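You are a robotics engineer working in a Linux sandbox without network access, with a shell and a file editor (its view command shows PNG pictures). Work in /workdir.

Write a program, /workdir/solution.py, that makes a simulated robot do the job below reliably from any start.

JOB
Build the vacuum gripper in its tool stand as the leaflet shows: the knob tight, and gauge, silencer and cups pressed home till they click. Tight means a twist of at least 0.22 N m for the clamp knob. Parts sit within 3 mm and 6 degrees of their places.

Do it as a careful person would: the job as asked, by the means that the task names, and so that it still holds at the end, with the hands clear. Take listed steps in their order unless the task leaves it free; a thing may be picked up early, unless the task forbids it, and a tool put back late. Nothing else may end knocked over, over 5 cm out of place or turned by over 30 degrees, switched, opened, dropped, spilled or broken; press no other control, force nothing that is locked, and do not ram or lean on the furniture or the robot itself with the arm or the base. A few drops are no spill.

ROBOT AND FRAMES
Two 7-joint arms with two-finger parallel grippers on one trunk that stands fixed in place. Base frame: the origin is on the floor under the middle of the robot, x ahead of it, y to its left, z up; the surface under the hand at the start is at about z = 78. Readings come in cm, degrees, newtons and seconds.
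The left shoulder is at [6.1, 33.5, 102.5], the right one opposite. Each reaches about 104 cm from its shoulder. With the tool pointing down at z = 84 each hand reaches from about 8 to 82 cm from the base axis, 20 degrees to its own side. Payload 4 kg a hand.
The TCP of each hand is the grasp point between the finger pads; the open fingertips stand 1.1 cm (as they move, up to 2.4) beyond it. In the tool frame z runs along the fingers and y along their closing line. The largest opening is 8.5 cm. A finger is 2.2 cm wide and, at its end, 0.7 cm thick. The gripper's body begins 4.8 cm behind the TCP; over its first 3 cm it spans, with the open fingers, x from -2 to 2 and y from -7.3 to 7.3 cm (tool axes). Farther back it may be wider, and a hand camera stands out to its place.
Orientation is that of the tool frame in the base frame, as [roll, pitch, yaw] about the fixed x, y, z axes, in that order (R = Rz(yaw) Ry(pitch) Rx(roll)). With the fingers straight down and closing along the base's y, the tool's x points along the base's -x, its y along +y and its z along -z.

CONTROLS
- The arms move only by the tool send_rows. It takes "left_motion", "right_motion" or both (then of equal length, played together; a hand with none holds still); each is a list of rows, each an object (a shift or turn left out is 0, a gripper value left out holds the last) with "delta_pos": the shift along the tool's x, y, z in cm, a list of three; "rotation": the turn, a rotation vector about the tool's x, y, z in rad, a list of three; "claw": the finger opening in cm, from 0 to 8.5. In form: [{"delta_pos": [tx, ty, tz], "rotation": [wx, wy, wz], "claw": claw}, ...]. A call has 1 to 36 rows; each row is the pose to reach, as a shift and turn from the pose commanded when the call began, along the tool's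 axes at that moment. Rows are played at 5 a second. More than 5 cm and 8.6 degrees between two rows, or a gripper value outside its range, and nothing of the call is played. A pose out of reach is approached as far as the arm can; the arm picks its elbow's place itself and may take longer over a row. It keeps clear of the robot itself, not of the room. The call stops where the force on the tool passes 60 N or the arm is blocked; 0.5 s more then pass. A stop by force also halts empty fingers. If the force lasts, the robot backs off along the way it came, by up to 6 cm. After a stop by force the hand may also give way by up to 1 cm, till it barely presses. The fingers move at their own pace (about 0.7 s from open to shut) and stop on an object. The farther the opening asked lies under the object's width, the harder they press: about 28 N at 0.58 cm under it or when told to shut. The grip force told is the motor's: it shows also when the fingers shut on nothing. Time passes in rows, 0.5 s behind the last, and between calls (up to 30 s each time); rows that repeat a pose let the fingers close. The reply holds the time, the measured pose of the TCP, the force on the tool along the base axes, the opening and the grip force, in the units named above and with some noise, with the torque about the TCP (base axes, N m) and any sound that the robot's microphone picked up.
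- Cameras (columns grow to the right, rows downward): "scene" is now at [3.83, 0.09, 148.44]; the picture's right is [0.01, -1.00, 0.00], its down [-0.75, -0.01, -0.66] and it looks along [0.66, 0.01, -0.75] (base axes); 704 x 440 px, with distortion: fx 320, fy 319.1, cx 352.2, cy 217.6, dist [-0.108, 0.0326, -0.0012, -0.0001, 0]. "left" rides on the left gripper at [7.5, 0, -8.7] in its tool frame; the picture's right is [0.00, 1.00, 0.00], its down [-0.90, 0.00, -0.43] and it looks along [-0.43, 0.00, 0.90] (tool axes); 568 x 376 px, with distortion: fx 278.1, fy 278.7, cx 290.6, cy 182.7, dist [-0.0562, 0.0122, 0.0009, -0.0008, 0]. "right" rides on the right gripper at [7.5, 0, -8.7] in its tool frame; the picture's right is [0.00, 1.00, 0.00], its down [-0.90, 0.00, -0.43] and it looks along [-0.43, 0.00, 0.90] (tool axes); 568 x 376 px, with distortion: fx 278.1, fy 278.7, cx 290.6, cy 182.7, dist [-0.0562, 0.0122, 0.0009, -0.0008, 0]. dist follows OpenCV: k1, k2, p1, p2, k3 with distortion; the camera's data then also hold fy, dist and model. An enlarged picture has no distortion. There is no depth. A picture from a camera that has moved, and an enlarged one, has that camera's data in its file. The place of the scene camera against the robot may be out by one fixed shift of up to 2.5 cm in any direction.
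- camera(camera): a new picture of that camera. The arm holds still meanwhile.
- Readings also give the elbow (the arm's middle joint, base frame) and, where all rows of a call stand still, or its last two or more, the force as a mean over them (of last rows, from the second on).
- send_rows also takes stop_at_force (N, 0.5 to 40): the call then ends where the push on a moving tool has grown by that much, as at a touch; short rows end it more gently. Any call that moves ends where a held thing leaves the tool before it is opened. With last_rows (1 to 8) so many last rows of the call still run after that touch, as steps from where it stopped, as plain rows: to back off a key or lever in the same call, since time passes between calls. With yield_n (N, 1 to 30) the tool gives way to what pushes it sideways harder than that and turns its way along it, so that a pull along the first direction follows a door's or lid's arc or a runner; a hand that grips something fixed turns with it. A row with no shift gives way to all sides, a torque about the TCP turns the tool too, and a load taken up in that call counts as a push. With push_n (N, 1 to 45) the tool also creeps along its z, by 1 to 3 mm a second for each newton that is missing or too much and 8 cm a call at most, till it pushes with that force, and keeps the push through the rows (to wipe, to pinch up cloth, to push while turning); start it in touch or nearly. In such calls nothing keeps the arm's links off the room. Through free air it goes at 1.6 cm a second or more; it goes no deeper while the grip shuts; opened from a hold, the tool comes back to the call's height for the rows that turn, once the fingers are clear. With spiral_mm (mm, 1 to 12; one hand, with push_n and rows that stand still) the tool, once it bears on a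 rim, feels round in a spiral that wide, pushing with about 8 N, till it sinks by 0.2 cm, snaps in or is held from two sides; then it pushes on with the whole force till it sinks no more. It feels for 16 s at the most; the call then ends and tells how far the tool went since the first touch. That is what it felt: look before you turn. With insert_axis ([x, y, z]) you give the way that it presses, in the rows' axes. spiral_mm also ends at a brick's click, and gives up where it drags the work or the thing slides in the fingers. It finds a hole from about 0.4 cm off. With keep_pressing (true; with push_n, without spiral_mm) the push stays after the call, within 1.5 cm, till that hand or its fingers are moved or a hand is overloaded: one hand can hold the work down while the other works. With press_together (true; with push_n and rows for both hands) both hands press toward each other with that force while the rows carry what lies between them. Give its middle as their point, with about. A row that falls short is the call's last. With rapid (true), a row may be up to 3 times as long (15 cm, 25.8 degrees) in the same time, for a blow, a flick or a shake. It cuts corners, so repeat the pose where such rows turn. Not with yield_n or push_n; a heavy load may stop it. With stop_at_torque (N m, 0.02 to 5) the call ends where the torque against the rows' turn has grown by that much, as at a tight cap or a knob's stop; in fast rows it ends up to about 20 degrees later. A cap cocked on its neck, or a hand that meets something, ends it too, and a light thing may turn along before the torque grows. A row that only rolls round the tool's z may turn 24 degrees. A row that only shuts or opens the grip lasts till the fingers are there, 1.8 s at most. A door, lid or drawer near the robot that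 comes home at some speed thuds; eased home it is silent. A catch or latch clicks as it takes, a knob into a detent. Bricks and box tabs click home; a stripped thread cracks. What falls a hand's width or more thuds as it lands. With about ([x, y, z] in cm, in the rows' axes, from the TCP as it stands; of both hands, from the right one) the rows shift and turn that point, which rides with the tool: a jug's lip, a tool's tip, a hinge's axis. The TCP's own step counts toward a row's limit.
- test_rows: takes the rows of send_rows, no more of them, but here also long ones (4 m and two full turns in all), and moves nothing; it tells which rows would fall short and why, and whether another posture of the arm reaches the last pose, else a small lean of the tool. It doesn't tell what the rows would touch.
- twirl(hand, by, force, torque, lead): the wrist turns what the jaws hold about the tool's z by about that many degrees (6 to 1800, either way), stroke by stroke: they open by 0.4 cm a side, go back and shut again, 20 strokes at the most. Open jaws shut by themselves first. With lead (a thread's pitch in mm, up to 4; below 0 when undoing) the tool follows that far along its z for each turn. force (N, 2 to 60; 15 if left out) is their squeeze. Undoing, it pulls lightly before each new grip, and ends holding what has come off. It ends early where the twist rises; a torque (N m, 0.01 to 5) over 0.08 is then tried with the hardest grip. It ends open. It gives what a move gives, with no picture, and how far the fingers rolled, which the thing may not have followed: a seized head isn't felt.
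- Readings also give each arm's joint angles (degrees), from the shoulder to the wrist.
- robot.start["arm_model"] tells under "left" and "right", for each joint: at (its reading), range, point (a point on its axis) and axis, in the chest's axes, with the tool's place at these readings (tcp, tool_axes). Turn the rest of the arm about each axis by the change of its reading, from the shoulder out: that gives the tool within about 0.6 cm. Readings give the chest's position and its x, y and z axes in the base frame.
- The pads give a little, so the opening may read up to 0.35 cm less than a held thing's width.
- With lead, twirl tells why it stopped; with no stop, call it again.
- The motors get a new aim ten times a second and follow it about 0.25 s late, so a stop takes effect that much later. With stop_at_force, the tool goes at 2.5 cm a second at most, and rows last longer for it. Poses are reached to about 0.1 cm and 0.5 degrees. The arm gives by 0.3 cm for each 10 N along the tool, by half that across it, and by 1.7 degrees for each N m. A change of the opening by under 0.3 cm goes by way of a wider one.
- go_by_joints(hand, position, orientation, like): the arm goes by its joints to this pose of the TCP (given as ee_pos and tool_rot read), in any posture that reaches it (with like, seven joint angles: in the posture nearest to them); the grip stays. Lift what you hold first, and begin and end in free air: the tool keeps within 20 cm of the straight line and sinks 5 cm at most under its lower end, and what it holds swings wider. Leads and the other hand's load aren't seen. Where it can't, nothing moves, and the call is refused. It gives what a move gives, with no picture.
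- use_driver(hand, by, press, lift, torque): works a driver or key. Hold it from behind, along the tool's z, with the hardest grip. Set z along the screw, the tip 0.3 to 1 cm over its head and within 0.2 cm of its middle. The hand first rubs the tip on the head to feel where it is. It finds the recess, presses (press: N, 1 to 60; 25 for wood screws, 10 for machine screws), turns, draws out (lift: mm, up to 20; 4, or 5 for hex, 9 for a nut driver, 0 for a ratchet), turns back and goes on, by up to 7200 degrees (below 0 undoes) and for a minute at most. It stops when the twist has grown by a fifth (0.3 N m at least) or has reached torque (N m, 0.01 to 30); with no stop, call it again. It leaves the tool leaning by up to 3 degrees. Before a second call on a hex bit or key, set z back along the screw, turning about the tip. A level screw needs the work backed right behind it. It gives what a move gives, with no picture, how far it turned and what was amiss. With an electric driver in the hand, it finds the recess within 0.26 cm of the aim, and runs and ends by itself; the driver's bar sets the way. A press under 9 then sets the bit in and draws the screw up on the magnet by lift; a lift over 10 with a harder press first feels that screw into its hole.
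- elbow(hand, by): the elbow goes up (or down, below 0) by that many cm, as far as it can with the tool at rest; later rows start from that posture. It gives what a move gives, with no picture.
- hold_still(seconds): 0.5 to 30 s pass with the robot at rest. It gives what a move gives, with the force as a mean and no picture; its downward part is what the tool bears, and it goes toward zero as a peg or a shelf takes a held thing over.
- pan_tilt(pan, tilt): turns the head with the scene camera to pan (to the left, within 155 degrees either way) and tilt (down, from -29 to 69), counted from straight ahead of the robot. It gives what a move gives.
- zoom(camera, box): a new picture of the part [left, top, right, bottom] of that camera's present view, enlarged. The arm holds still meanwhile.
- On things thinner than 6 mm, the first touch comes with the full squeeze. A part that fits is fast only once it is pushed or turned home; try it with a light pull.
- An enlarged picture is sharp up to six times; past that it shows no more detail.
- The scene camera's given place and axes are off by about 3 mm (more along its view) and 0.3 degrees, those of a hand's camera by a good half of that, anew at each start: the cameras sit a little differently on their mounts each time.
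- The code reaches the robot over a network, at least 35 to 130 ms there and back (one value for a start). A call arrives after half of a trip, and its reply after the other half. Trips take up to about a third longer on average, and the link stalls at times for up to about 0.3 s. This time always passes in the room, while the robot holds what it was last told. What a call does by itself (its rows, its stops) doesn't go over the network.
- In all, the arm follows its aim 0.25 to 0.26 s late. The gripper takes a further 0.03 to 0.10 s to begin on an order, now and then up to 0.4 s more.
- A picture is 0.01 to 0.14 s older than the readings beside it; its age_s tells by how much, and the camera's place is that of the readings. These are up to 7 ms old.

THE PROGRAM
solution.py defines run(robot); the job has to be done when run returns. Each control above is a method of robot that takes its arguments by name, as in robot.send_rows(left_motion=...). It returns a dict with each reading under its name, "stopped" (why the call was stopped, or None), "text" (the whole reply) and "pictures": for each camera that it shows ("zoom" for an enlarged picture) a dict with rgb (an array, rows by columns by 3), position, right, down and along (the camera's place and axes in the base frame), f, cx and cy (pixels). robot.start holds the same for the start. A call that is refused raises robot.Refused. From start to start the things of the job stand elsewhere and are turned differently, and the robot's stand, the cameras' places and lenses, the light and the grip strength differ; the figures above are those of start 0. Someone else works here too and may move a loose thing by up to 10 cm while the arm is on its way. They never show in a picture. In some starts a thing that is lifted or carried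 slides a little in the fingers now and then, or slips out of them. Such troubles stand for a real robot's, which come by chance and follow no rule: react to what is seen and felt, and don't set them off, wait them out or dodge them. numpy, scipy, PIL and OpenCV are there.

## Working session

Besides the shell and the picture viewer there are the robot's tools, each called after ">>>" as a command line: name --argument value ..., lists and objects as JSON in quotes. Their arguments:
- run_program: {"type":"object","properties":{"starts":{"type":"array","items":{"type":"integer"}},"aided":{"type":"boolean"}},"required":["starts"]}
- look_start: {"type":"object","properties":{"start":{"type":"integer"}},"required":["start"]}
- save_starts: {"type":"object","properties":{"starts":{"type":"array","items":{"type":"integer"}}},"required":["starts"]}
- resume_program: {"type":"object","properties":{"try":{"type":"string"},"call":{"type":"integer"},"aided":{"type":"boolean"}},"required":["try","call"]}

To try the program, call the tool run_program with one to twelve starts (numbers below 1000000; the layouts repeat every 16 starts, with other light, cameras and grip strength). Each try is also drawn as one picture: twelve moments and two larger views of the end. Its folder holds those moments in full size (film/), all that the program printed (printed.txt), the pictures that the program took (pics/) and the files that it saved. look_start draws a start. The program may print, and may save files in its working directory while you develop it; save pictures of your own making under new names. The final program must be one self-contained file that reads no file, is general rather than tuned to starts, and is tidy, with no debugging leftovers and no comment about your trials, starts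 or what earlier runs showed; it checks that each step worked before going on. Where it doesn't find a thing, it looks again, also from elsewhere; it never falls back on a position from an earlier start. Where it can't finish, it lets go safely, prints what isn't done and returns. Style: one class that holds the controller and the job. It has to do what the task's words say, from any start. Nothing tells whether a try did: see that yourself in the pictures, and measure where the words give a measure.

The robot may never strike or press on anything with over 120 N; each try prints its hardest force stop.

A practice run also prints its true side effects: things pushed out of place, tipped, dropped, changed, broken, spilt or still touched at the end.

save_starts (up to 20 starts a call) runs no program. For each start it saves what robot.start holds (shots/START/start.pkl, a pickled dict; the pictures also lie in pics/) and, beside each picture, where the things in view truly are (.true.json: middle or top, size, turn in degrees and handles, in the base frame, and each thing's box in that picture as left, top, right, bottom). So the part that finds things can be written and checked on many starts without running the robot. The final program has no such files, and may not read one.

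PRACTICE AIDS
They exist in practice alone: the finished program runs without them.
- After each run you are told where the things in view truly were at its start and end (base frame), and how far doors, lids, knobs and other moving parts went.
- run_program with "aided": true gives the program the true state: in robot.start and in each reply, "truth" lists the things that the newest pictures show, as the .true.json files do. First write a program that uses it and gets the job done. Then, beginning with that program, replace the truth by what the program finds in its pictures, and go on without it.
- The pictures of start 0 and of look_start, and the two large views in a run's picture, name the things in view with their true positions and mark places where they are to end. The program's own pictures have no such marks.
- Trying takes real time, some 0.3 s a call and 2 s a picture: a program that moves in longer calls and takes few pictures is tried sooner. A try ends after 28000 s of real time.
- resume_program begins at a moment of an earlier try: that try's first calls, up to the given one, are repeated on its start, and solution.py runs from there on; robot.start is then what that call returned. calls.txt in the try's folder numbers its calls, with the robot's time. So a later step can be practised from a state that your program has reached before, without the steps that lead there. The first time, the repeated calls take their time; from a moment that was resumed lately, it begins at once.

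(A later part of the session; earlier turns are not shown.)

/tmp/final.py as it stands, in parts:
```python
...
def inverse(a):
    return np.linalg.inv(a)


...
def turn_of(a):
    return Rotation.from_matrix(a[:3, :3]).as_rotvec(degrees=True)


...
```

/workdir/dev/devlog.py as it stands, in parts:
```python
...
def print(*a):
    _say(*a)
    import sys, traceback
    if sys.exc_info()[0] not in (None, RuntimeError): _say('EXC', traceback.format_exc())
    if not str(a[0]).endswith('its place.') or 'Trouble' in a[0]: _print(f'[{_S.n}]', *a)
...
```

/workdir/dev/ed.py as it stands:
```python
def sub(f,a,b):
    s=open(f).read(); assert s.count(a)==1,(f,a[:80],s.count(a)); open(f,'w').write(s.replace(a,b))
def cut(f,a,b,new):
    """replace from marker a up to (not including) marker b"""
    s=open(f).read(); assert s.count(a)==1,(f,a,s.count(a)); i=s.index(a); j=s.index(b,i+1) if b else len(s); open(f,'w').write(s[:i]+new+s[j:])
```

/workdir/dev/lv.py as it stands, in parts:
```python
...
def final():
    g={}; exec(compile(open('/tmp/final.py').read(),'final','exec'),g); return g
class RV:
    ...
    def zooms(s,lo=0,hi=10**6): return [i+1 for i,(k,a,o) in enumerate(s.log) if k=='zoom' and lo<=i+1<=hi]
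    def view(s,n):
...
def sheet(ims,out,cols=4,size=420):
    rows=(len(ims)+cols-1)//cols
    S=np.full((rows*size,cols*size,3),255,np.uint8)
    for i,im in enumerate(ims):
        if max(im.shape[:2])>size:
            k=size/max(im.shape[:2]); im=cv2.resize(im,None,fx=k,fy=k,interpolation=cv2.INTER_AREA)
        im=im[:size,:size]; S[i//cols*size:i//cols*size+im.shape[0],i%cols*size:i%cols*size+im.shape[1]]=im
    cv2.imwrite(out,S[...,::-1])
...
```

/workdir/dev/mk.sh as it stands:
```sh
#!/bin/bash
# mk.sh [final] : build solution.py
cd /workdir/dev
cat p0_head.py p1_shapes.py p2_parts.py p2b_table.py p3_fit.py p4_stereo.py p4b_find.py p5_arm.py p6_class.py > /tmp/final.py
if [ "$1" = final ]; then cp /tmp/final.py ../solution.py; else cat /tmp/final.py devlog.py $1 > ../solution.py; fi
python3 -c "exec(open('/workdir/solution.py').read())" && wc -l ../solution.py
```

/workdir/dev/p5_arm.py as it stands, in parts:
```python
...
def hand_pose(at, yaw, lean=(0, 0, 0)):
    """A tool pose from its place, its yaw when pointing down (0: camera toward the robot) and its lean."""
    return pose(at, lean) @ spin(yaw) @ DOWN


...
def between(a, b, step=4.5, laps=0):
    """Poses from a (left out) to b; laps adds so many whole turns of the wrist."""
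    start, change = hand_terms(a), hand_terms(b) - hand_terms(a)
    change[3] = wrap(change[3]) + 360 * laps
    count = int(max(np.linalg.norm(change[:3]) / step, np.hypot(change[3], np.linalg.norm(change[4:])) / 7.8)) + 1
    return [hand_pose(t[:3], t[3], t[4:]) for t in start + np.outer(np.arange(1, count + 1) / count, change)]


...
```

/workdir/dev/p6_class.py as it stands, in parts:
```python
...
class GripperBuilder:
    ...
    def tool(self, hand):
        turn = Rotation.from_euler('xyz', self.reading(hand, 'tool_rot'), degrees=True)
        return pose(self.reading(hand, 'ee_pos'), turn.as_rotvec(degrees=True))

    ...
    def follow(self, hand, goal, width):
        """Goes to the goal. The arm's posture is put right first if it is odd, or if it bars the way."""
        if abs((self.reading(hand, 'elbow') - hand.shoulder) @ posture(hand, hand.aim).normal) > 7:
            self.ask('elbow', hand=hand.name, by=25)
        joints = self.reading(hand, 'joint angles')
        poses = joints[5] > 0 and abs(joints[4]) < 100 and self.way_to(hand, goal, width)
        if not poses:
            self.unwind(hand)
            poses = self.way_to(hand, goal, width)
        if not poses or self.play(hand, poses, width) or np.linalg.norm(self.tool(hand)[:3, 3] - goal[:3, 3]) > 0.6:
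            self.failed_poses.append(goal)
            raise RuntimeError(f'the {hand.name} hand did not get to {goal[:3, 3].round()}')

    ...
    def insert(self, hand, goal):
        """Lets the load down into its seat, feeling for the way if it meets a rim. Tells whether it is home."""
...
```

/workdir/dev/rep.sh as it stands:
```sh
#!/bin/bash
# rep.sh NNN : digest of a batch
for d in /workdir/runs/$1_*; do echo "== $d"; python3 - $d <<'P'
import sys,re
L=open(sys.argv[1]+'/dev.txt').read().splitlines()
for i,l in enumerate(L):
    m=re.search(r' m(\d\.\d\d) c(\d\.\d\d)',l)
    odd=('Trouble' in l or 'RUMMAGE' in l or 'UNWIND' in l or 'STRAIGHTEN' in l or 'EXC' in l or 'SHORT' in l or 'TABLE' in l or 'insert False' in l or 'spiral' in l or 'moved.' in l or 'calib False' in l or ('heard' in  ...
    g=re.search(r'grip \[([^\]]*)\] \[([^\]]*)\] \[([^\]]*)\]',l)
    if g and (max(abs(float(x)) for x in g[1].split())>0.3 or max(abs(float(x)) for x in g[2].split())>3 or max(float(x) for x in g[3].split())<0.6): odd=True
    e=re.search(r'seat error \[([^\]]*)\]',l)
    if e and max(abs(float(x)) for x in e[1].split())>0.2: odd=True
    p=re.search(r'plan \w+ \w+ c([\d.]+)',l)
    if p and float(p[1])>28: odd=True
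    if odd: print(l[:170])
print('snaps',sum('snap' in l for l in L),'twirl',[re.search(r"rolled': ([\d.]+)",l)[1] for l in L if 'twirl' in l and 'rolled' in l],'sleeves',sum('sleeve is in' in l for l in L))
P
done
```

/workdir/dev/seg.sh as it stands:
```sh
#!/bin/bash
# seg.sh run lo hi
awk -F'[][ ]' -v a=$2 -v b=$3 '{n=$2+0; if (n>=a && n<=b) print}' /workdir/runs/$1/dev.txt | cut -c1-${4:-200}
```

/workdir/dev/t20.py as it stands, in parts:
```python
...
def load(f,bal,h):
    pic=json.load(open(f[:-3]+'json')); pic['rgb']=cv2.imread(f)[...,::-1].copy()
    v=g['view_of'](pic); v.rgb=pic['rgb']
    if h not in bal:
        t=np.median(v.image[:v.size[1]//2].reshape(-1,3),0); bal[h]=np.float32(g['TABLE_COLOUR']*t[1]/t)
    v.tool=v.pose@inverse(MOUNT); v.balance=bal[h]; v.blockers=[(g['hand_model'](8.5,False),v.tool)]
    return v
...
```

>>> run_program --starts '[217,221,206,204]'

```text
start 217: the program ran to its end; ended at 1152 s after 520 calls; force stops 0; side effects: none; picture: runs/031_start217/film.png
truly, at the start (base frame, cm): tool stand middle [69.7, 9.8, 78.8], turned 88.0 degrees; tool flange middle [80.1, 31.1, 81.7], turned 21.0 degrees; ejector block middle [58.1, 44.7, 79.9], turned 104.0 degrees; black cross arm middle [73.3, 40.1, 80.5], turned -92.0 degrees; orange cross arm middle [66.6, 40.3, 80.5], turned -92.0 degrees; spacer sleeve middle [79.8, 6.1, 78.9], turned -121.0 degrees; spacer sleeve middle [55.5, 22.3, 78.9], turned -96.0 degrees; spacer sleeve middle [70.5, -21.5, 79.3], turned 20.0 degrees; spacer sleeve middle [61.0, -7.6, 79.3], turned 78.0 degrees; clamp knob middle [81.7, -4.7, 78.9], turned -9.0 degrees; vacuum gauge middle [75.7, -24.7, 80.4], turned -94.0 degrees; bronze silencer middle [68.7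, -5.3, 79.3], turned -180.0 degrees; suction cup middle [53.0, 13.7, 79.3], turned 24.0 degrees; suction cup middle [59.8, 7.2, 79.3], turned 80.0 degrees; suction cup middle [65.5, -22.5, 79.7], turned 41.0 degrees; suction cup middle [72.6, -17.2, 79.7], turned -173.0 degrees
truly, at the end (base frame, cm): tool stand middle [69.7, 9.8, 78.8], turned 88.0 degrees; tool flange middle [69.7, 9.8, 82.2], turned 89.0 degrees; ejector block middle [69.7, 9.8, 81.7], turned 88.0 degrees; black cross arm middle [69.7, 9.8, 84.7], turned 133.0 degrees; orange cross arm middle [69.8, 9.8, 84.7], turned 43.0 degrees; spacer sleeve middle [75.1, 14.7, 84.9], turned -136.0 degrees; spacer sleeve middle [64.6, 4.8, 84.9], turned 172.0 degrees; spacer sleeve middle [74.6, 4.5, 84.9], turned -57.0 degrees; spacer sleeve middle [64.9, 15.2, 84.9], turned -73.0 degrees; clamp knob middle [69.7, 9.8, 84.9], turned -54.0 degrees; vacuum gauge middle [69.5, 4.2, 83.6], turned 88.0 degrees; bronze silencer middle [69.9, 15.4, 83.7], turned 178.0 degrees; suction cup middle [64.5, 4.8, 87.2], turned 53.0 degrees; suction cup middle [64.9, 15.1, 87.2], turned -162.0 degrees; suction cup middle [75.0, 14.7, 87.2], turned 113.0 degrees; suction cup middle [74.6, 4.5, 87.2], turned 170.0 degrees
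[312] Trouble: send_rows was refused: row 10 steps farther than a row can; nothing moved.
[520] Trouble: the right hand did not get to [ 38. -47. 101.].
[520] The vacuum gripper is built.
real 1599 cpu 244 MB 259

start 221: the program ran to its end; ended at 1206 s after 480 calls; force stops 0; side effects: none; picture: runs/031_start221/film.png
truly, at the start (base frame, cm): tool stand middle [61.8, 6.0, 78.8], turned -92.0 degrees; tool flange middle [74.4, 13.0, 81.4], turned 92.0 degrees; ejector block middle [53.8, 36.1, 79.9], turned -90.0 degrees; black cross arm middle [66.4, 31.5, 80.5], turned -89.0 degrees; orange cross arm middle [61.6, 31.5, 80.5], turned -90.0 degrees; spacer sleeve middle [52.7, 6.3, 78.9], turned -14.0 degrees; spacer sleeve middle [53.4, -18.8, 79.3], turned 12.0 degrees; spacer sleeve middle [59.5, -17.9, 79.3], turned 58.0 degrees; spacer sleeve middle [61.8, -31.5, 79.3], turned -69.0 degrees; clamp knob middle [48.9, -0.3, 78.9], turned 62.0 degrees; vacuum gauge middle [47.0, -35.5, 79.2], turned -161.0 degrees; bronze silencer middle [46.6, -7.1, 80.1], turned -84.0 degrees; suction cup middle [69.4, -18.1, 79.7], turned -168.0 degrees; suction cup middle [77.7, 0.7, 79.4], turned 112.0 degrees; suction cup middle [59.6, -25.6, 79.7], turned -117.0 degrees; suction cup middle [69.1, -27.0, 79.7], turned -38.0 degrees
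truly, at the end (base frame, cm): tool stand middle [61.8, 6.0, 78.8], turned -92.0 degrees; tool flange middle [61.8, 6.0, 82.2], turned 88.0 degrees; ejector block middle [61.8, 6.0, 81.7], turned -92.0 degrees; black cross arm middle [61.7, 6.1, 84.7], turned -47.0 degrees; orange cross arm middle [61.8, 6.0, 84.7], turned 42.0 degrees; spacer sleeve middle [67.2, 10.9, 84.9], turned -106.0 degrees; spacer sleeve middle [56.9, 11.4, 84.9], turned -73.0 degrees; spacer sleeve middle [56.5, 1.2, 84.9], turned 100.0 degrees; spacer sleeve middle [66.7, 0.8, 84.9], turned 50.0 degrees; clamp knob middle [61.8, 6.0, 84.9], turned -39.0 degrees; vacuum gauge middle [62.0, 11.6, 83.6], turned -91.0 degrees; bronze silencer middle [61.5, 0.4, 83.7], turned -95.0 degrees; suction cup middle [56.8, 11.3, 87.2], turned -80.0 degrees; suction cup middle [67.1, 10.9, 87.2], turned 124.0 degrees; suction cup middle [56.4, 1.2, 87.2], turned -152.0 degrees; suction cup middle [66.7, 0.8, 87.2], turned 59.0 degrees
[480] The vacuum gripper is built.
real 1776 cpu 398 MB 264

start 206: the program ran to its end; ended at 1053 s after 441 calls; force stops 0; side effects: none; picture: runs/031_start206/film.png
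truly, at the start (base frame, cm): tool stand middle [59.0, 10.9, 78.8], turned 46.0 degrees; tool flange middle [47.4, 29.3, 81.8], turned -157.0 degrees; ejector block middle [46.8, 44.8, 79.9], turned -83.0 degrees; black cross arm middle [71.9, 19.2, 80.1], turned -87.0 degrees; orange cross arm middle [60.3, 38.9, 80.5], turned 98.0 degrees; spacer sleeve middle [42.4, -9.0, 78.9], turned 167.0 degrees; spacer sleeve middle [43.1, 1.4, 78.9], turned -110.0 degrees; spacer sleeve middle [64.9, -23.8, 79.3], turned -20.0 degrees; spacer sleeve middle [60.2, -7.3, 79.3], turned 175.0 degrees; clamp knob middle [50.3, -4.1, 79.3], turned -105.0 degrees; vacuum gauge middle [53.1, -18.6, 80.4], turned 2.0 degrees; bronze silencer middle [55.7, -8.1, 80.5], turned 106.0 degrees; suction cup middle [58.4, -2.9, 79.7], turned 96.0 degrees; suction cup middle [41.7, 6.5, 79.3], turned -163.0 degrees; suction cup middle [64.7, -17.9, 79.7], turned -57.0 degrees; suction cup middle [53.1, -26.3, 79.7], turned 37.0 degrees
truly, at the end (base frame, cm): tool stand middle [59.0, 10.9, 78.8], turned 46.0 degrees; tool flange middle [59.0, 10.9, 82.2], turned 45.0 degrees; ejector block middle [59.1, 10.9, 81.7], turned 46.0 degrees; black cross arm middle [59.1, 10.9, 84.7], turned -89.0 degrees; orange cross arm middle [59.1, 10.9, 84.7], turned -180.0 degrees; spacer sleeve middle [51.9, 10.8, 84.9], turned -133.0 degrees; spacer sleeve middle [59.0, 18.1, 84.9], turned -97.0 degrees; spacer sleeve middle [59.2, 3.7, 84.9], turned 70.0 degrees; spacer sleeve middle [66.3, 10.9, 84.9], turned -126.0 degrees; clamp knob middle [59.0, 10.9, 84.9], turned -90.0 degrees; vacuum gauge middle [55.2, 6.9, 83.6], turned 45.0 degrees; bronze silencer middle [63.0, 14.9, 83.7], turned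 -144.0 degrees; suction cup middle [59.0, 18.1, 87.2], turned -54.0 degrees; suction cup middle [51.9, 10.8, 87.2], turned 48.0 degrees; suction cup middle [66.3, 10.9, 87.2], turned -27.0 degrees; suction cup middle [59.2, 3.7, 87.2], turned 143.0 degrees
[109] Trouble: the tool flange is not where it was seen.
[441] The vacuum gripper is built.
real 1549 cpu 279 MB 260

start 204: the program ran to its end; ended at 1048 s after 454 calls; force stops 0; side effects: none; picture: runs/031_start204/film.png
truly, at the start (base frame, cm): tool stand middle [68.0, 10.3, 78.8], turned 87.0 degrees; tool flange middle [53.4, 10.7, 81.4], turned -168.0 degrees; ejector block middle [58.8, 41.1, 79.9], turned -90.0 degrees; black cross arm middle [83.0, 36.1, 80.1], turned 120.0 degrees; orange cross arm middle [66.6, 36.5, 80.5], turned -90.0 degrees; spacer sleeve middle [60.8, -4.0, 78.9], turned 68.0 degrees; spacer sleeve middle [52.7, -14.9, 78.9], turned -125.0 degrees; spacer sleeve middle [72.4, -7.9, 79.3], turned -25.0 degrees; spacer sleeve middle [59.5, -32.8, 79.3], turned -27.0 degrees; clamp knob middle [55.1, -1.7, 78.9], turned 55.0 degrees; vacuum gauge middle [73.2, -23.7, 80.4], turned -17.0 degrees; bronze silencer middle [70.2, -14.8, 80.5], turned 57.0 degrees; suction cup middle [52.6, -21.6, 79.3], turned -94.0 degrees; suction cup middle [77.3, 0.7, 79.3], turned -3.0 degrees; suction cup middle [74.5, -14.6, 79.7], turned -95.0 degrees; suction cup middle [63.3, -18.1, 79.7], turned 34.0 degrees
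truly, at the end (base frame, cm): tool stand middle [68.0, 10.3, 78.8], turned 87.0 degrees; tool flange middle [68.0, 10.3, 82.2], turned -92.0 degrees; ejector block middle [68.0, 10.3, 81.7], turned 88.0 degrees; black cross arm middle [68.0, 10.3, 84.7], turned 132.0 degrees; orange cross arm middle [68.0, 10.3, 84.7], turned -139.0 degrees; spacer sleeve middle [62.6, 5.5, 84.9], turned 77.0 degrees; spacer sleeve middle [63.2, 15.6, 84.9], turned -52.0 degrees; spacer sleeve middle [72.8, 4.9, 84.9], turned -87.0 degrees; spacer sleeve middle [73.4, 15.1, 84.9], turned 106.0 degrees; clamp knob middle [68.0, 10.3, 84.9], turned -159.0 degrees; vacuum gauge middle [67.7, 4.7, 83.6], turned 87.0 degrees; bronze silencer middle [68.2, 15.9, 83.7], turned 89.0 degrees; suction cup middle [73.4, 15.0, 87.2], turned -143.0 degrees; suction cup middle [63.2, 15.6, 87.2], turned -21.0 degrees; suction cup middle [72.8, 4.9, 87.2], turned -84.0 degrees; suction cup middle [62.6, 5.5, 87.2], turned 46.0 degrees
[270] Trouble: the spacer sleeve was not gripped.
[454] The vacuum gripper is built.
real 1515 cpu 251 MB 254
```

```bash
cd /workdir/dev; ./seg.sh 031_start217 290 335 230; echo ...; ./seg.sh 031_start217 505 520 330; echo; ./seg.sh 031_start204 255 285 200; cat > t59.py <<'E'
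import sys; sys.path.insert(0,'/workdir/dev')
from lv import *
g=final(); r=RV(g,sys.argv[1]); h=sys.argv[2]
np.set_printoptions(suppress=True,precision=1)
for n in range(int(sys.argv[3]),int(sys.argv[4])+1):
    k,a,o=r.log[n-1]
    if isinstance(o,str): print(n,k,o); continue
    print(n,k,{q:(len(v) if 'motion' in q else np.round(v,1) if isinstance(v,list) else v) for q,v in a.items() if q!='box'}, o.get(h+'_ee_pos'),o.get(h+'_tool_rot'),o.get(h+'_joint angles'),(o.get('stopped') or '')[:60], o['text'][:200] if k=='test_rows' else '')
E
python3 t59.py 031_start217 right 308 316;  python3 t59.py 031_start217 right 512 520
```

```text
[298 733s] plan silencer right c45.0 hold(0, 0, 2.9) take [68.8 -7.4 80.9] y-89 lean[51.  1.] -> seat [68.1 15.4 85.5] y-2 lean[ -1. -40.] (1.2s)
[305 759s]   locate silencer [68.76 -3.22 79.39] y6.7 t92.3 moved [0.07 0.14 0.1 ] m0.93 c0.91
[305 759s] plan silencer right c44.1 hold(0, 0, 2.9) take [68.8 -7.2 80.9] y-90 lean[52.  0.] -> seat [68.1 15.1 85.5] y10 lean[  7. -39.] (1.4s)
[312 770s] Trouble: send_rows was refused: row 10 steps farther than a row can; nothing moved.
[325 795s] recovered sleeve [55. 22.] t0 1.75; sleeve [61. -8.] t0 1.75; cup [60.  7.] t0 1.73; sleeve [ 71. -22.] t0 1.71; cup [53. 14.] t0 1.69; cup [ 73. -17.] t0 1.68; cup [ 65. -23.] t0 1.65; silencer [33.  0.] t0 1.58; sleev
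[325 795s] plan silencer left c6.1 hold(0, 0, 2.9) take [32.9  0.  82.3] y45 lean[-0.  0.] -> seat [69.8 15.4 85.9] y178 lean[0. 0.] (4.4s)
[332 823s]   locate silencer [32.93  0.09 78.03] y1.0 t0.0 moved [0.   0.05 0.03] m0.84 c0.97
[332 823s] plan silencer left c3.1 hold(0, 0, 2.9) take [32.9  0.1 82.4] y61 lean[-0.  0.] -> seat [69.8 15.4 85.9] y178 lean[0. 0.] (4.4s)
[333 823s] elbow {'hand': 'left', 'by': 25} ->  {}
...
[511 1137s]   grip [0.02 0.02 0.01] [ 0.7 -0.   0.1] [0.9] w 3.13 23.8
[511 1137s]   host orange [-0.    0.03  0.  ] [ 0.   0.  -0.6] 0.68
[513 1139s] heard snap
[513 1141s]   insert True err [0.17 0.07 0.02] F [ 0.3 -0.4  5.4] calls 2
[518 1146s]   locate cup [75.04 14.72 85.82] y73.3 t0.2 moved [0.03 0.   0.05] m0.98 c0.98
[518 1146s]   host orange [-0.01  0.01  0.  ] [ 0.   0.  -0.1] 0.97
[518 1146s]   seat error [-0.02 -0.01  0.05] y-149.9 t0.2
[518 1146s] The suction cup is in its place.
[520 1152s] Trouble: the right hand did not get to [ 38. -47. 101.].
[520 1152s] The vacuum gripper is built.

[259 642s]   locate silencer [68.22 16.01 81.64] y92.3 t1.4 moved [0.01 0.1  0.06] m0.90 c0.97
[259 642s]   host block [ 0.01 -0.01  0.  ] [ 0.  0. -0.] 0.99
[259 642s]   seat error [0.09 0.   0.06] y4.7 t1.4
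[259 642s] The silencer is in its place.
[259 642s] plan sleeve right c4.9 hold(0, 0, 1.0) take [60.8 -4.  80.8] y-90 lean[ 0. -0.] -> seat [62.6  5.5 86.8] y-153 lean[0. 0.] (10.5s)
[264 659s]   locate sleeve [60.8  -3.91 78.05] y0.2 t0.2 moved [0.04 0.09 0.06] m0.97 c0.94
[264 659s] plan sleeve right c4.2 hold(0, 0, 1.0) take [60.8 -3.9 80.9] y-90 lean[0. 0.] -> seat [62.6  5.5 86.8] y-108 lean[0. 0.] (5.4s)
[270 674s] Trouble: the spacer sleeve was not gripped.
[277 682s] recovered sleeve [ 53. -15.] t0 1.76; sleeve [67. -2.] t0 1.71; cup [ 63. -18.] t1 1.71; sleeve [ 59. -33.] t0 1.69; sleeve [72. -8.] t0 1.69; cup [77.  1.] t0 1.54; cup [ 53. -22.] t0 1.51
[277 682s] plan sleeve right c3.9 hold(0, 0, 1.0) take [66.7 -2.5 80.9] y-60 lean[-0. -0.] -> seat [62.6  5.5 86.8] y177 lean[0. 0.] (21.8s)
[282 719s]   locate sleeve [66.74 -2.39 78.03] y0.0 t0.3 moved [ 0.    0.08 -0.04] m0.99 c0.92
[282 719s] plan sleeve right c3.7 hold(0, 0, 1.0) take [66.7 -2.4 80.9] y-60 lean[0. 0.] -> seat [62.6  5.5 86.8] y-48 lean[0. 0.] (6.7s)
308 send_rows {'right_motion': 13, 'stop_at_force': 5} [68.69, -7.26, 80.96] [179.9, -52.3, 90.3] [-7.4, 67.7, -19.4, 62.9, -41.6, 58.3, 115.0]  
309 send_rows {'right_motion': 1} [68.69, -7.28, 80.95] [179.9, -52.3, 90.3] [-7.5, 67.7, -19.4, 62.9, -41.6, 58.3, 115.0]  
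310 send_rows {'right_motion': 5, 'stop_at_force': 12} [68.77, -7.25, 82.45] [179.8, -52.3, 90.3] [-7.4, 66.3, -19.4, 62.8, -41.3, 59.2, 113.7]  
311 test_rows {'right_motion': 24} None None None  every row is in reach
312 send_rows row 10 steps farther than a row can; nothing moved
313 test_rows {'right_motion': 22} None None None  every row is in reach
314 send_rows {'right_motion': 22} [34.67, -0.34, 86.02] [-180.0, 40.1, -18.9] [36.2, 47.8, 12.9, 85.2, -36.2, 82.7, -27.5]  
315 send_rows {'right_motion': 21, 'stop_at_force': 4} [34.66, -0.45, 81.98] [-180.0, 40.1, -18.9] [35.6, 51.6, 12.1, 86.2, -37.0, 78.6, -25.0] stopped in row 12 (right hand): the force on the tool change 
316 send_rows {'right_motion': 1} [34.66, -0.45, 81.98] [-180.0, 40.1, -18.9] [35.6, 51.6, 12.1, 86.2, -37.0, 78.6, -25.0]  
512 send_rows {'right_motion': 3, 'stop_at_force': 8} [74.67, 14.59, 90.44] [179.5, -24.9, 28.6] [33.2, 69.7, -19.1, 19.4, 23.4, 67.6, -12.0]  
513 send_rows {'right_motion': 8, 'stop_at_force': 8} [74.77, 14.6, 89.02] [179.4, -25.1, 28.2] [33.1, 69.8, -18.6, 21.8, 23.5, 65.0, -13.2]  
514 send_rows {'right_motion': 1} [74.75, 14.59, 89.03] [179.5, -25.1, 28.1] [33.0, 69.6, -18.6, 22.3, 23.5, 64.8, -13.3]  
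515 send_rows {'right_motion': 7} [72.07, 13.27, 94.74] [179.0, -25.0, 28.3] [32.4, 61.0, -18.3, 31.2, 23.2, 65.2, -15.3]  
516 zoom {'camera': 'right'} None None None  
517 send_rows {'right_motion': 3} [69.31, 17.63, 95.46] [179.0, -25.0, 28.4] [37.6, 62.4, -17.0, 26.4, 23.6, 68.7, -18.4]  
518 zoom {'camera': 'right'} None None None  
519 test_rows {'right_motion': 24} None None None  every row is in reach
520 send_rows {'right_motion': 24} [38.32, -47.59, 101.09] [179.7, 0.0, -43.3] [-23.6, 8.8, 0.9, 103.7, 0.1, 67.7, -19.0]  
```

View /workdir/runs/031_start217/film.png

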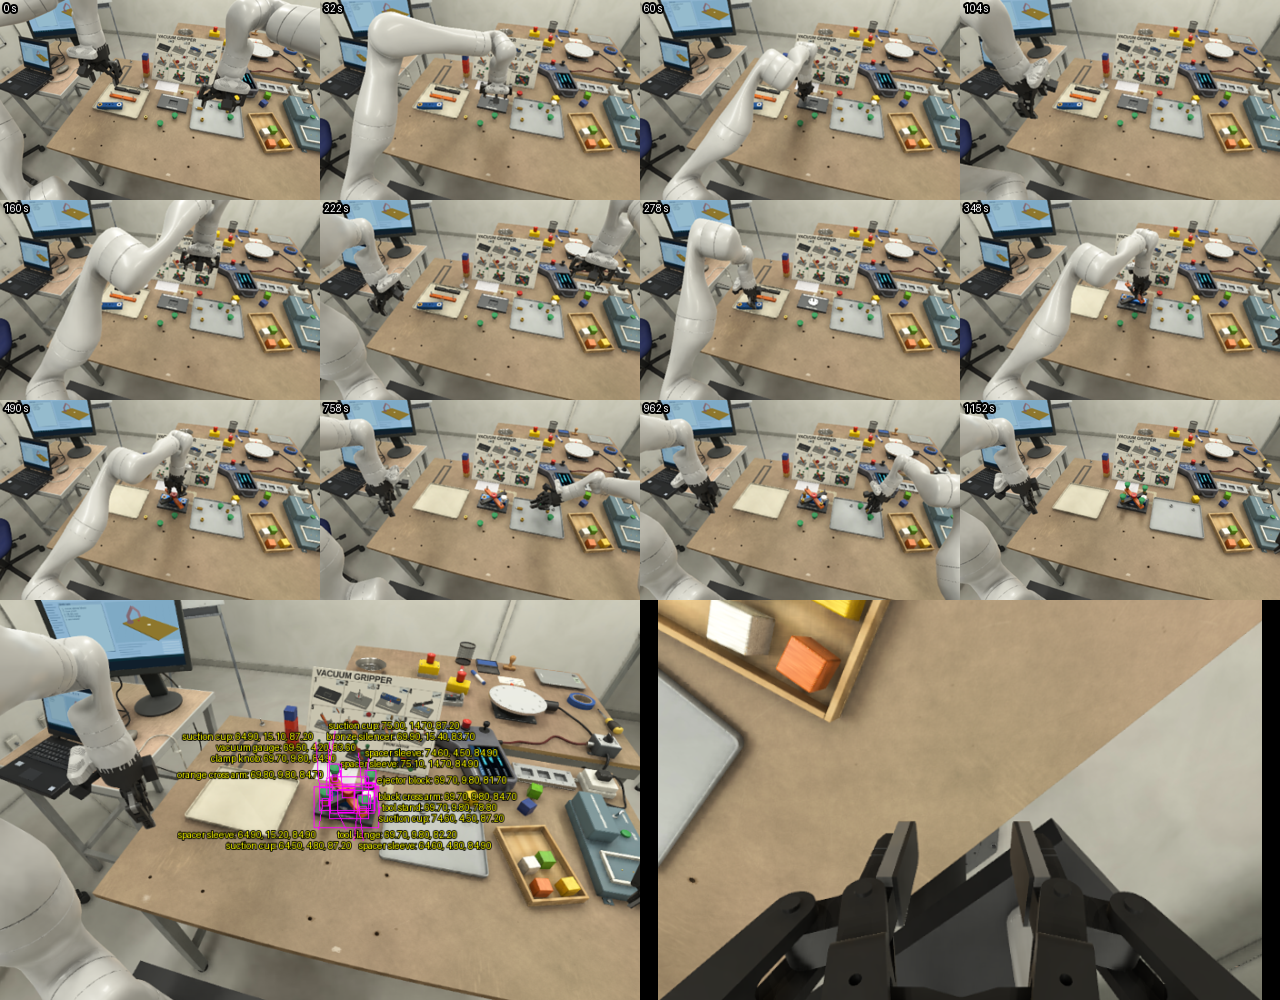

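```bash
cd /workdir/dev; cat > t60.py <<'E'
import pickle,glob,numpy as np
from scipy.spatial.transform import Rotation as R
np.set_printoptions(suppress=True,precision=2,linewidth=200)
def steps(rows):
    v=np.array([[0,0,0]]+[r['rotation'] for r in rows]); p=np.array([[0,0,0]]+[r['delta_pos'] for r in rows]); r=R.from_rotvec(v)
    return np.degrees((r[:-1].inv()*r[1:]).magnitude()),np.degrees(np.linalg.norm(np.diff(v,axis=0),axis=1)),np.linalg.norm(np.diff(p,axis=0),axis=1)
best=np.zeros(3); miss=[]
for f in sorted(glob.glob('../runs/0[23]*/log.pkl')):
    s,log=pickle.load(open(f,'rb'))
    for n,(k,a,o) in enumerate(log):
        if k=='send_rows':
            rows=a.get('left_motion') or a['right_motion']; t=steps(rows)
            if isinstance(o,str): print(f,n+1,o,*t,sep='\n')
            else: best=np.maximum(best,[x.max() for x in t])
print(best)
E
python3 t60.py; cat p0_head.py p1_shapes.py p4_stereo.py
```

```text
../runs/031_start217/log.pkl
312
row 10 steps farther than a row can; nothing moved
[0.   0.   0.   0.   0.   8.63 8.64 8.64 8.65 8.65 8.66 8.66 8.66 8.66 8.66 8.66 8.66 8.66 8.66 8.66 0.   0.   0.   0.  ]
[0.   0.   0.   0.   0.   8.63 8.64 8.64 8.65 8.66 8.66 8.67 8.68 8.69 8.71 8.73 8.76 8.81 8.87 8.94 0.   0.   0.   0.  ]
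[2.4  2.4  2.4  2.4  0.   1.49 1.49 1.49 1.49 1.49 1.49 1.49 1.49 1.49 1.49 1.49 1.49 1.49 1.49 1.49 0.   2.   2.   0.  ]
[8.48 8.77 4.5 ]
"""Builds the vacuum gripper in its tool stand, step by step as the leaflet shows.

Lengths are in cm, angles in degrees, and poses are 4 x 4 matrices. Every part has a small solid
model. The models serve to find the parts in the hand cameras' pictures, to measure them to a
fraction of a millimetre, and to keep the hands clear of them.
"""
from functools import lru_cache
from types import SimpleNamespace as Bag

import cv2
import numpy as np
from scipy.optimize import least_squares
from scipy.spatial import ConvexHull, cKDTree
from scipy.spatial.transform import Rotation

# --------------------------------------------------------------------------------------- poses

UP = np.array([0.0, 0.0, 1.0])


def pose(shift=(0, 0, 0), turn=(0, 0, 0)):
    """The pose with this shift and this rotation vector."""
    out = np.eye(4)
    out[:3, :3] = cv2.Rodrigues(np.radians(np.asarray(turn, float)))[0]
    out[:3, 3] = shift
    return out


def inverse(a):
    return np.linalg.inv(a)


def carry(a, points):
    return np.asarray(points, float) @ a[:3, :3].T + a[:3, 3]


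def shifted(a, shift):
    out = a.copy()
    out[..., :3, 3] += shift
    return out


def turn_of(a):
    return Rotation.from_matrix(a[:3, :3]).as_rotvec(degrees=True)


def unit(v):
    return v / np.maximum(np.linalg.norm(v, axis=-1, keepdims=True), 1e-9)


def angle(u, v):
    return float(np.degrees(np.arccos(np.clip(unit(u) @ unit(v), -1, 1))))


def wrap(degrees):
    return (degrees + 180) % 360 - 180


def swing(u, v):
    """The shortest turn that brings direction u to direction v."""
    axis = np.cross(u, v)
    return pose(turn=unit(axis if np.linalg.norm(axis) > 1e-9 else np.array([1.0, 0, 0])) * angle(u, v))


def heading(a):
    return float(np.degrees(np.arctan2(a[1, 0], a[0, 0])))


def spin(degrees):
    return pose(turn=(0, 0, degrees))


def tilt_of(a):
    return angle(a[:3, 2], UP)


def upright(a, z):
    """The pose stood straight at height z."""
    return pose((*a[:2, 3], z), (0, 0, heading(swing(a[:3, 2], UP) @ a)))


def ramp(x):
    return np.maximum(x, 0)


# -------------------------------------------------------------------------------------- shapes


def circle(radius, z, at=(0, 0), count=24):
    a = (np.arange(count) + 0.5) * 2 * np.pi / count
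    return np.c_[at[0] + radius * np.cos(a), at[1] + radius * np.sin(a), np.full(count, z)]


def ring(radius, z, at=(0, 0), faces=((0, 0), (0, 0))):
    """A round edge. Each row holds a point, its tangent, the length that it stands for and, for an edge
    that shows only as an outline, the normals of its two faces (given here as outward and upward part)."""
    count = int(np.clip(radius * 40, 16, 72))
    points = circle(radius, z, at, count)
    outward = unit(points - [at[0], at[1], z])
    normals = [out * outward + up * UP for out, up in faces]
    return Bag(edges=np.c_[points, np.cross(UP, outward), np.full(count, 2 * np.pi * radius / count), *normals])


def line(a, b):
    a, b = np.array(a, float), np.array(b, float)
    length = np.linalg.norm(b - a)
    count = int(np.clip(length * 5, 3, 36))
    points = a + np.outer((np.arange(count) + 0.5) / count, b - a)
    return np.c_[points, np.tile((b - a) / length, (count, 1)), np.full(count, length / count), np.zeros((count, 6))]


def frame(xs, ys, z):
    """The four edges of a level rectangle."""
    c = [(xs[0], ys[0], z), (xs[1], ys[0], z), (xs[1], ys[1], z), (xs[0], ys[1], z)]
    return Bag(edges=np.vstack([line(c[i - 1], c[i]) for i in range(4)]))


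def corners(xs, ys, zs):
    return np.array([(x, y, z) for x in xs for y in ys for z in zs], float)


def brick(colour, xs, ys, zs):
    uprights = [line((x, y, zs[0]), (x, y, zs[1])) for x in xs for y in ys]
    edges = np.vstack([frame(xs, ys, z).edges for z in zs] + uprights)
    return Bag(colour=colour, corners=corners(xs, ys, zs), edges=edges)


def turned(colour, profile, at=(0, 0), rims=()):
    """A convex body of revolution from (radius, z) pairs; rims lists the pairs that are sharp edges."""
    flanks = [(*at, *a, *b) for a, b in zip(profile, profile[1:])]
    faces = [(0, -1)] + [(z1 - z0, r0 - r1) for _, _, r0, z0, r1, z1 in flanks] + [(0, 1)]
    rings = [ring(r, z, at) if i in rims else ring(r, z, at, faces[i:i + 2]) for i, (r, z) in enumerate(profile)]
    return Bag(colour=colour, corners=np.vstack([circle(r, z, at) for r, z in profile]), flanks=flanks,
               edges=np.vstack([r.edges for r in rings]))


def nut(colour, radius, zs):
    """A six-sided body. Its edges are faint, so they count for less than their length."""
    rims = [circle(radius, z, count=6) for z in zs]
    edges = [line(rim[i - 1], rim[i]) for rim in rims for i in range(6)] + [line(a, b) for a, b in zip(*rims)]
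    return Bag(colour=colour, corners=np.vstack(rims), edges=np.vstack(edges) * np.r_[np.ones(6), 0.35, np.ones(6)])


def plain(colour, points):
    """A convex body that hides and blocks, but whose edges are not looked for."""
    return Bag(colour=colour, corners=np.asarray(points, float))


def mark(colour, points):
    """Paint that tells which way round a part is."""
    return Bag(colour=colour, spots=points)


def planes_of(points):
    equations = ConvexHull(points).equations
    return equations[np.unique(equations.round(4), axis=0, return_index=True)[1]]


def skin_of(points, spacing):
    """Evenly strewn points on the hull of a convex body."""
    triangles = points[ConvexHull(points).simplices]
    sides = triangles[:, 1:] - triangles[:, :1]
    areas = np.cumsum(np.linalg.norm(np.cross(sides[:, 0], sides[:, 1]), axis=1) / 2)
    count = max(int(areas[-1] / spacing ** 2), 8)
    which = np.searchsorted(areas, (np.arange(count) + 0.5) * areas[-1] / count)
    uv = np.outer(np.arange(1, count + 1), [0.7548777, 0.5698403]) % 1
    uv = np.where(uv.sum(1, keepdims=True) > 1, 1 - uv, uv)
    return triangles[which, 0] + np.einsum('nk,nkd->nd', uv, sides[which])


def shape(*pieces):
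    """Joins bodies, edges and marks into one model."""
    bodies = [p for p in pieces if hasattr(p, 'corners')]
    hulls = [planes_of(b.corners) for b in bodies]
    coats = [(b.colour, skin_of(b.corners, 0.4)) for b in bodies]
    every = np.vstack([b.corners for b in bodies])
    middle = (every.min(0) + every.max(0)) / 2
    radius = np.linalg.norm(every - middle, axis=1).max()
    return Bag(planes=np.vstack(hulls), first=np.cumsum([0] + [len(h) for h in hulls[:-1]]),
               edges=np.vstack([getattr(p, 'edges', np.zeros((0, 13))) for p in pieces]),
               flanks=np.array([f for p in pieces for f in getattr(p, 'flanks', [])]).reshape(-1, 6),
               coats=[(colour, points) for colour, points in coats if colour],
               marks=[(p.colour, p.spots) for p in pieces if hasattr(p, 'spots')],
               skin=np.vstack([points for _, points in coats] + [every[ConvexHull(every).vertices]]),
               corners=every, middle=middle, radius=radius, long=radius > 5)


def distance(model, points):
    """About how far the points (in the model's frame) are from it; below 0 inside."""
    heights = points @ model.planes[:, :3].T + model.planes[:, 3]
    return np.maximum.reduceat(heights, model.first, axis=1).min(1)


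def hidden(model, eye, points, margin=-0.015):
    """Which points the model, grown by the margin, hides from the eye (all in the model's frame)."""
    normals = model.planes[:, :3].astype(np.float32)
    room = (margin - model.planes[:, 3] - normals @ eye).astype(np.float32)
    rate = (points - eye).astype(np.float32) @ normals.T
    share = room / np.where(np.abs(rate) < 1e-7, 1e-7, rate)
    enter = np.maximum.reduceat(np.where(rate < 0, share, 0), model.first, axis=1)
    leave = np.minimum.reduceat(np.where(rate >= 0, share, 1), model.first, axis=1)
    return (np.maximum(enter, 0) < np.minimum(leave, 1)).any(1)


def edges_from(model, eye):
    """The model's edges and outlines that can be seen from the eye."""
    rays = model.edges[:, :3] - eye
    found = [model.edges[(rays * model.edges[:, 7:10]).sum(1) * (rays * model.edges[:, 10:]).sum(1) <= 0]]
    for x, y, r0, z0, r1, z1 in model.flanks:
        out, up = z1 - z0, r0 - r1
        cosine = (out * r0 - up * (eye[2] - z0)) / (out * np.hypot(eye[0] - x, eye[1] - y) + 1e-9)
        if abs(cosine) < 1:
            for a in np.arctan2(eye[1] - y, eye[0] - x) + np.arccos(cosine) * np.array([-1, 1]):
                found.append(line(*[(x + r * np.cos(a), y + r * np.sin(a), z) for r, z in ((r0, z0), (r1, z1))]))
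    edges = np.vstack(found)
    return edges[~hidden(model, eye, edges[:, :3])]


def rays_of(view, pixels):
    """The directions in which the camera sees these pixels."""
    return np.concatenate([(pixels - view.centre) / view.f, np.ones_like(pixels[..., :1])], -1) @ view.pose[:3, :3].T


def on_level(view, pixels, z):
    """The points at height z that the camera sees at these pixels."""
    rays = rays_of(view, np.asarray(pixels, float))
    return view.pose[:3, 3] + rays * ((z - view.pose[2, 3]) / np.minimum(rays[..., 2], -0.1))[..., None]


def free_pixels(view):
    """1 where the view shows no part of the hand and is not at its border, else 0."""
    coarse = np.stack(np.meshgrid(*[np.arange(0, s, 4.0) for s in view.size]), -1)
    (model, tool), = view.blockers
    eye = carry(inverse(tool), view.pose[:3, 3])
    covered = hidden(model, eye, eye + 30 * rays_of(view, coarse.reshape(-1, 2)) @ tool[:3, :3], 0.3)
    free = cv2.resize(1 - covered.reshape(coarse.shape[:2]).astype(np.float32), tuple(view.size)) > 0.99
    return cv2.erode(free.astype(np.float32), np.ones((5, 5)), borderValue=0)


def relief(first, others, floor):
    """Points in space on the edges that the first view shows, found by sweeping a level plane upward
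    till the other views agree with it."""
    def smooth(image):
        return cv2.GaussianBlur(image, (0, 0), 2.0)

    def detail(view):
        log = np.log(view.image + 20)
        fine = log - cv2.GaussianBlur(log, (0, 0), 2.5)
        return np.dstack([fine / np.sqrt(smooth((fine ** 2).sum(2)) + 0.01 ** 2)[..., None], view.free])

    own, details = detail(first), [detail(view) for view in others]
    above = first.pose[2, 3] - floor
    base = max(np.linalg.norm(view.pose[:3, 3] - first.pose[:3, 3]) for view in others)
    heights = first.pose[2, 3] - 1 / np.arange(1 / (above + 1.5), 1 / (0.5 * above), 1 / (first.f * base))
    box = np.array([[0, 0], [1, 0], [1, 0.5], [0, 0.5]]) * first.size
    textured = (smooth((own[..., :3] ** 2).sum(2)) > 0.7) & (first.free > 0)
    textured &= cv2.Canny(*[np.int16(16 * s) for s in first.slopes], 16 * (2 + first.grain), 16 * (3 + first.grain)) > 0
    costs = np.ones((len(heights), textured.sum()), np.float32)
    for cost, z in zip(costs, heights):
        total, count = 0.1, 0.1
        for view, image in zip(others, details):
            warp = cv2.getPerspectiveTransform(*np.float32([project(view, on_level(first, box, z)), box]))
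            error = cv2.warpPerspective(image, warp, tuple(first.size)) - own
            valid = error[..., 3][textured] > -0.01
            total += valid * smooth(cv2.transform(error * error, np.ones((1, 4))))[textured]
            count += valid
        cost[:] = np.where(count > 2, total / count, 1 if z > floor + 7 else total / count + 0.05)
    best = costs[1:-1].argmin(0) + 1
    low, mid, high = [np.take_along_axis(costs, (best + i)[None], 0)[0] for i in (-1, 0, 1)]
    rival = np.where(np.abs(np.arange(len(heights))[:, None] - best) > 3, costs, 9).min(0)
    z = np.interp(best + (low - high) / np.maximum(2 * (low + high - 2 * mid), 1e-6), np.arange(len(heights)), heights)
    sure = (mid < 0.28) & (rival > 2 * mid + 0.05)
    points = on_level(first, np.argwhere(textured)[sure, ::-1], z[sure])
    return points[cKDTree(points).query_ball_point(points, 1.0, return_length=True) > 9]


def off_rim(tray, points):
    """How far the points are outside of the middle of the tray's wall, seen from above."""
    return (np.abs(carry(inverse(tray), points)[:, :2]) - TRAY_HALF).max(1)


def rim_of(tray):
    """Points along the inner and the outer edge of the tray's rim."""
    halves = [TRAY_HALF + side * TRAY_WALL / 2 for side in (-1, 1)]
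    quarters = [np.linspace(start, half, 50) for half in halves for start in np.diag(half)]
    flat = np.vstack([np.vstack(quarters) * (x, y) for x in (-1, 1) for y in (-1, 1)])
    return carry(tray, np.c_[flat, np.full(len(flat), TRAY_HEIGHT)])


def trays_among(points, floor):
    """The poses of the trays whose rims show among the points."""
    def tray(terms):
        return pose((*terms[:2], floor), (0, 0, terms[2]))

    low = points[np.abs(points[:, 2] - floor - TRAY_HEIGHT) < 0.5]
    cells, patch = corners(np.arange(20, 100, 1 / 3), np.arange(-70, 70, 1 / 3), (0,)), np.arange(-56, 57) / 3
    away = cKDTree(low[:, :2]).query(cells[:, :2], distance_upper_bound=1.5)[0].reshape(240, 420)
    near, patch, scores, found = np.exp(-(away / 0.4) ** 2), corners(patch, patch, (0,)), [], []
    for yaw in range(0, 180, 2):
        outline = (np.abs(off_rim(spin(yaw), patch)) < 1 / 6).reshape(113, 113)
        scores.append(cv2.filter2D(np.float32(near), -1, outline / outline.sum(), borderType=cv2.BORDER_CONSTANT))
    scores = np.reshape(scores, (90, -1))
    while scores.max() > 0.62:
        half_yaw, cell = np.unravel_index(scores.argmax(), scores.shape)
        start = np.r_[cells[cell, :2], 2 * half_yaw]
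        rim = low[np.abs(off_rim(tray(start), low)) < 0.8]
        found.append(tray(least_squares(lambda terms: off_rim(tray(terms), rim), start, loss='cauchy', f_scale=0.2).x))
        scores[:, np.linalg.norm(cells - cells[cell], axis=1) < 20] = 0
    return found
```

```bash
cd /workdir/dev; cat > e15.py <<'E'
from ed import *
sub('p5_arm.py',"""    count = int(max(np.linalg.norm(change[:3]) / step, np.hypot(change[3], np.linalg.norm(change[4:])) / 7.8)) + 1
""","""    lean = np.linalg.norm(change[4:])
    count = int(max(np.linalg.norm(change[:3]) / step, np.hypot(abs(change[3]) + 0.45 * lean, lean) / 7.9)) + 1
""")
sub('p6_class.py',"np.linalg.norm(self.tool(hand)[:3, 3] - goal[:3, 3]) > 0.6:","np.linalg.norm(self.tool(hand)[:3, 3] - goal[:3, 3]) > 1.2:")
E
python3 e15.py; ./mk.sh; awk 'length>120' p*.py; python3 - <<'E'
import sys; sys.path.insert(0,'/workdir/dev')
from lv import *
g=final(); globals().update(g); r=np.random.default_rng(0); w=0
def rp():
    a=r.uniform(0,6.3); l=r.uniform(0,70); return hand_pose(r.uniform(0,3,3),r.uniform(-180,180),(l*np.cos(a),l*np.sin(a),0))
for i in range(1500):
    a,b=rp(),rp(); P=[a]+between(a,b,laps=r.choice([0,0,1,-1])); w=max(w,max(np.linalg.norm(turn_of(inverse(u)@v)) for u,v in zip(P,P[1:])))
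print(w)
E
for n in 221 206; do ./rep.sh 031 2>/dev/null | head -60; break; done
```

```text
1931 ../solution.py
7.868205848126443
== /workdir/runs/031_start204
[184 345s] send_rows {'push_n': 9, 'spiral_mm': 3} -> stopped in row 4 (left hand): it sank and bears again, or is held from two sides; the comm {'the left tool went sinc
[185 350s]   STRAIGHTEN own-orange -1.1 F [0.1 1.3 1.7] [-0.1  1.6  0.8] went [ 0.   -0.05  0.01]
[270 674s] Trouble: the spacer sleeve was not gripped.
[359 895s]   STRAIGHTEN orange -1.0 F [ 1.1 -0.1  5.2] [0.3 0.4 3.8] went [-0.08 -0.02  0.06]
[381 927s]   STRAIGHTEN orange -0.9 F [-0.7  0.8  0.6] [-0.5  1.1  0.8] went [ 0.05 -0.02  0.02]
snaps 6 twirl ['800.0', '800.0', '592.0'] sleeves 4
== /workdir/runs/031_start206
[109 226s]   locate flange [47.48 29.13 78.28] y88.9 t0.0 moved [-0.06 -0.21  0.21] m0.16 c0.99
[109 226s] Trouble: the tool flange is not where it was seen.
[286 752s]   STRAIGHTEN black 1.4 F [-1.2  0.6  2.6] [-0.8  0.3  1.6] went [ 0.15 -0.01 -0.03]
[387 960s]   grip [ 0.02  0.06 -0.52] [-9.3 -0.   0.2] [0.29 0.79 0.81 0.41 0.62 0.82 0.52] w 3.17 44.4
snaps 6 twirl ['800.0', '800.0', '593.0'] sleeves 4
== /workdir/runs/031_start217
[187 359s] plan knob right c38.9 hold(0, 0, 1.5) take [81.1 -5.2 81.4] y-150 lean[ 10. -18.] -> TABLE [47.6  0.5 81.4] y130 lean[-15. -13.] (2.3s)
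[194 374s] plan knob right c33.6 hold(0, 0, 1.2) take [81.1 -5.1 80.8] y-150 lean[ 12. -22.] -> TABLE [47.4  0.4 80.7] y150 lean[-12. -22.] (2.0s)
[241 626s] plan gauge right c21.5 hold(0, 0, 3.3) take [ 75.6 -24.7  83.3] y176 lean[-0. -5.] -> TABLE [36.9  0.1 82.9] y150 lean[-2. -4.] (1.7s)
[298 733s] plan silencer right c45.0 hold(0, 0, 2.9) take [68.8 -7.4 80.9] y-89 lean[51.  1.] -> seat [68.1 15.4 85.5] y-2 lean[ -1. -40.] (1.2s)
[305 759s] plan silencer right c44.1 hold(0, 0, 2.9) take [68.8 -7.2 80.9] y-90 lean[52.  0.] -> seat [68.1 15.1 85.5] y10 lean[  7. -39.] (1.4s)
[312 770s] Trouble: send_rows was refused: row 10 steps farther than a row can; nothing moved.
[348 853s]   seat error [ 0.02 -0.06  0.22] y28.3 t0.0
[385 932s]   STRAIGHTEN black 1.0 F [-0.6  0.7  0.8] [-0.6  0.3  2.4] went [0.06 0.13 0.03]
[520 1152s] Trouble: the right hand did not get to [ 38. -47. 101.].
snaps 6 twirl ['800.0', '800.0', '592.0'] sleeves 4
== /workdir/runs/031_start221
[114 238s]   grip [-0.3  -0.01  1.81] [ 0.  -0.4  0.4] [0.23 0.71 0.63] w 0.77 19.6
[117 240s]   grip [-0.09  0.    0.63] [-0.   0.9  0.3] [0.53 0.88 0.87] w 0.77 19.9
[120 242s]   grip [0.02 0.01 0.01] [ 0.  -0.1  3.6] [0.86] w 0.77 19.9
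[251 712s] plan gauge right c74.9 hold(0, 0, 3.3) take [ 46.5 -35.7  81.1] y173 lean[ 3. 22.] -> TABLE [38.2 -0.4 81.2] y-20 lean[0. 0.] (1.2s)
[256 750s] plan gauge right c57.2 hold(0, 0, 3.3) take [ 45.6 -35.5  81.3] y178 lean[ -0. -11.] -> TABLE [31.8  0.6 82.2] y-27 lean[-25. -49.] (1.2s)
[345 981s]   STRAIGHTEN black 0.9 F [-1.1  0.5  5.8] [-0.8 -0.3  5. ] went [ 0.05 -0.03  0.08]
[366 1024s]   STRAIGHTEN black -1.0 F [ 0.7 -0.1  5.9] [-0.7 -1.6  4.1] went [-0.01  0.05  0.03]
[428 1130s]   grip [ 0.01 -0.06 -0.01] [ 6.6 -0.   0. ] [0.89] w 3.17 19.6
snaps 6 twirl ['800.0', '770.0', '626.0'] sleeves 4
```

```bash
cd /workdir/dev; ./seg.sh 031_start206 100 130 200; ./seg.sh 031_start206 380 395 200; python3 - <<'E'
import sys; sys.path.insert(0,'/workdir/dev')
from lv import *
g=final(); r=RV(g,'031_start206'); zs=r.zooms(105,123)+r.zooms(387,387); print(zs)
sheet([r.view(n).rgb for n in zs],'/tmp/s.png',4,380)
E
```

```text
[101 202s] survey 21488 cup [ 53. -26.] t0 1.77; knob [50. -4.] t0 1.73; sleeve [60. -7.] t0 1.70; sleeve [42. -9.] t0 1.70; cup [42.  7.] t1 1.68; cup [58. -3.] t0 1.67; silencer [56. -8.] t1 1.64; g
[101 202s] plan flange left c6.1 hold(0, 0, 3.8) take [47.5 29.3 83.3] y62 lean[-0. -1.] -> seat [59.  10.9 84. ] y106 lean[0. 0.] (0.3s)
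[102 202s] elbow {'hand': 'right', 'by': 25} ->  {}
[109 226s]   locate flange [47.48 29.13 78.28] y88.9 t0.0 moved [-0.06 -0.21  0.21] m0.16 c0.99
[109 226s] Trouble: the tool flange is not where it was seen.
[116 243s] recovered cup [ 53. -26.] t0 1.77; knob [50. -4.] t0 1.73; sleeve [60. -7.] t0 1.70; sleeve [42. -9.] t0 1.70; cup [42.  7.] t1 1.68; cup [58. -3.] t0 1.67; block [47. 45.] t0 1.65; silence
[116 243s] plan flange left c5.5 hold(0, 0, 3.8) take [52.5 35.3 83.6] y62 lean[0. 0.] -> seat [59.  10.9 84. ] y106 lean[0. 0.] (0.2s)
[121 270s]   locate flange [52.44 35.26 78.31] y22.4 t0.1 moved [-0.04 -0.05 -0.01] m0.94 c0.99
[121 270s] plan flange left c0.1 hold(0, 0, 3.8) take [52.4 35.3 83.5] y67 lean[0. 0.] -> seat [59.  10.9 84. ] y-89 lean[0. 0.] (0.2s)
[130 288s]   grip [ 0. -0. -0.] [-0.   0.6  0.7] [0.9] w 0.82 43.6
[130 288s]   host stand [ 0.04 -0.01 -0.  ] [-0.   0.   0.1] 0.78
[387 960s]   grip [ 0.02  0.06 -0.52] [-9.3 -0.   0.2] [0.29 0.79 0.81 0.41 0.62 0.82 0.52] w 3.17 44.4
[387 960s]   host black [ 0.02 -0.06  0.  ] [ 0.   0.  -0.2] 0.94
[387 960s] plan cup right c1.9 hold(0, 0, 2.4) take [ 53.1 -26.3  81.9] y105 lean[0. 0.] -> seat [59.2  3.7 88.8] y-149 lean[8. 5.] (0.1s)
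[390 963s]   grip [ 0.  0. -0.] [-0.5 -0.   0.4] [0.83 0.82 0.84 0.81 0.81 0.79 0.81] w 3.17 43.7
[390 963s]   host black [-0.04  0.    0.  ] [ 0.   0.  -0.3] 0.78
[392 965s] heard snap
[392 967s]   insert True err [ 0.08 -0.03  0.05] F [-0.8  1.4  0.4] calls 2
[107, 109, 112, 114, 116, 119, 121, 387]
```

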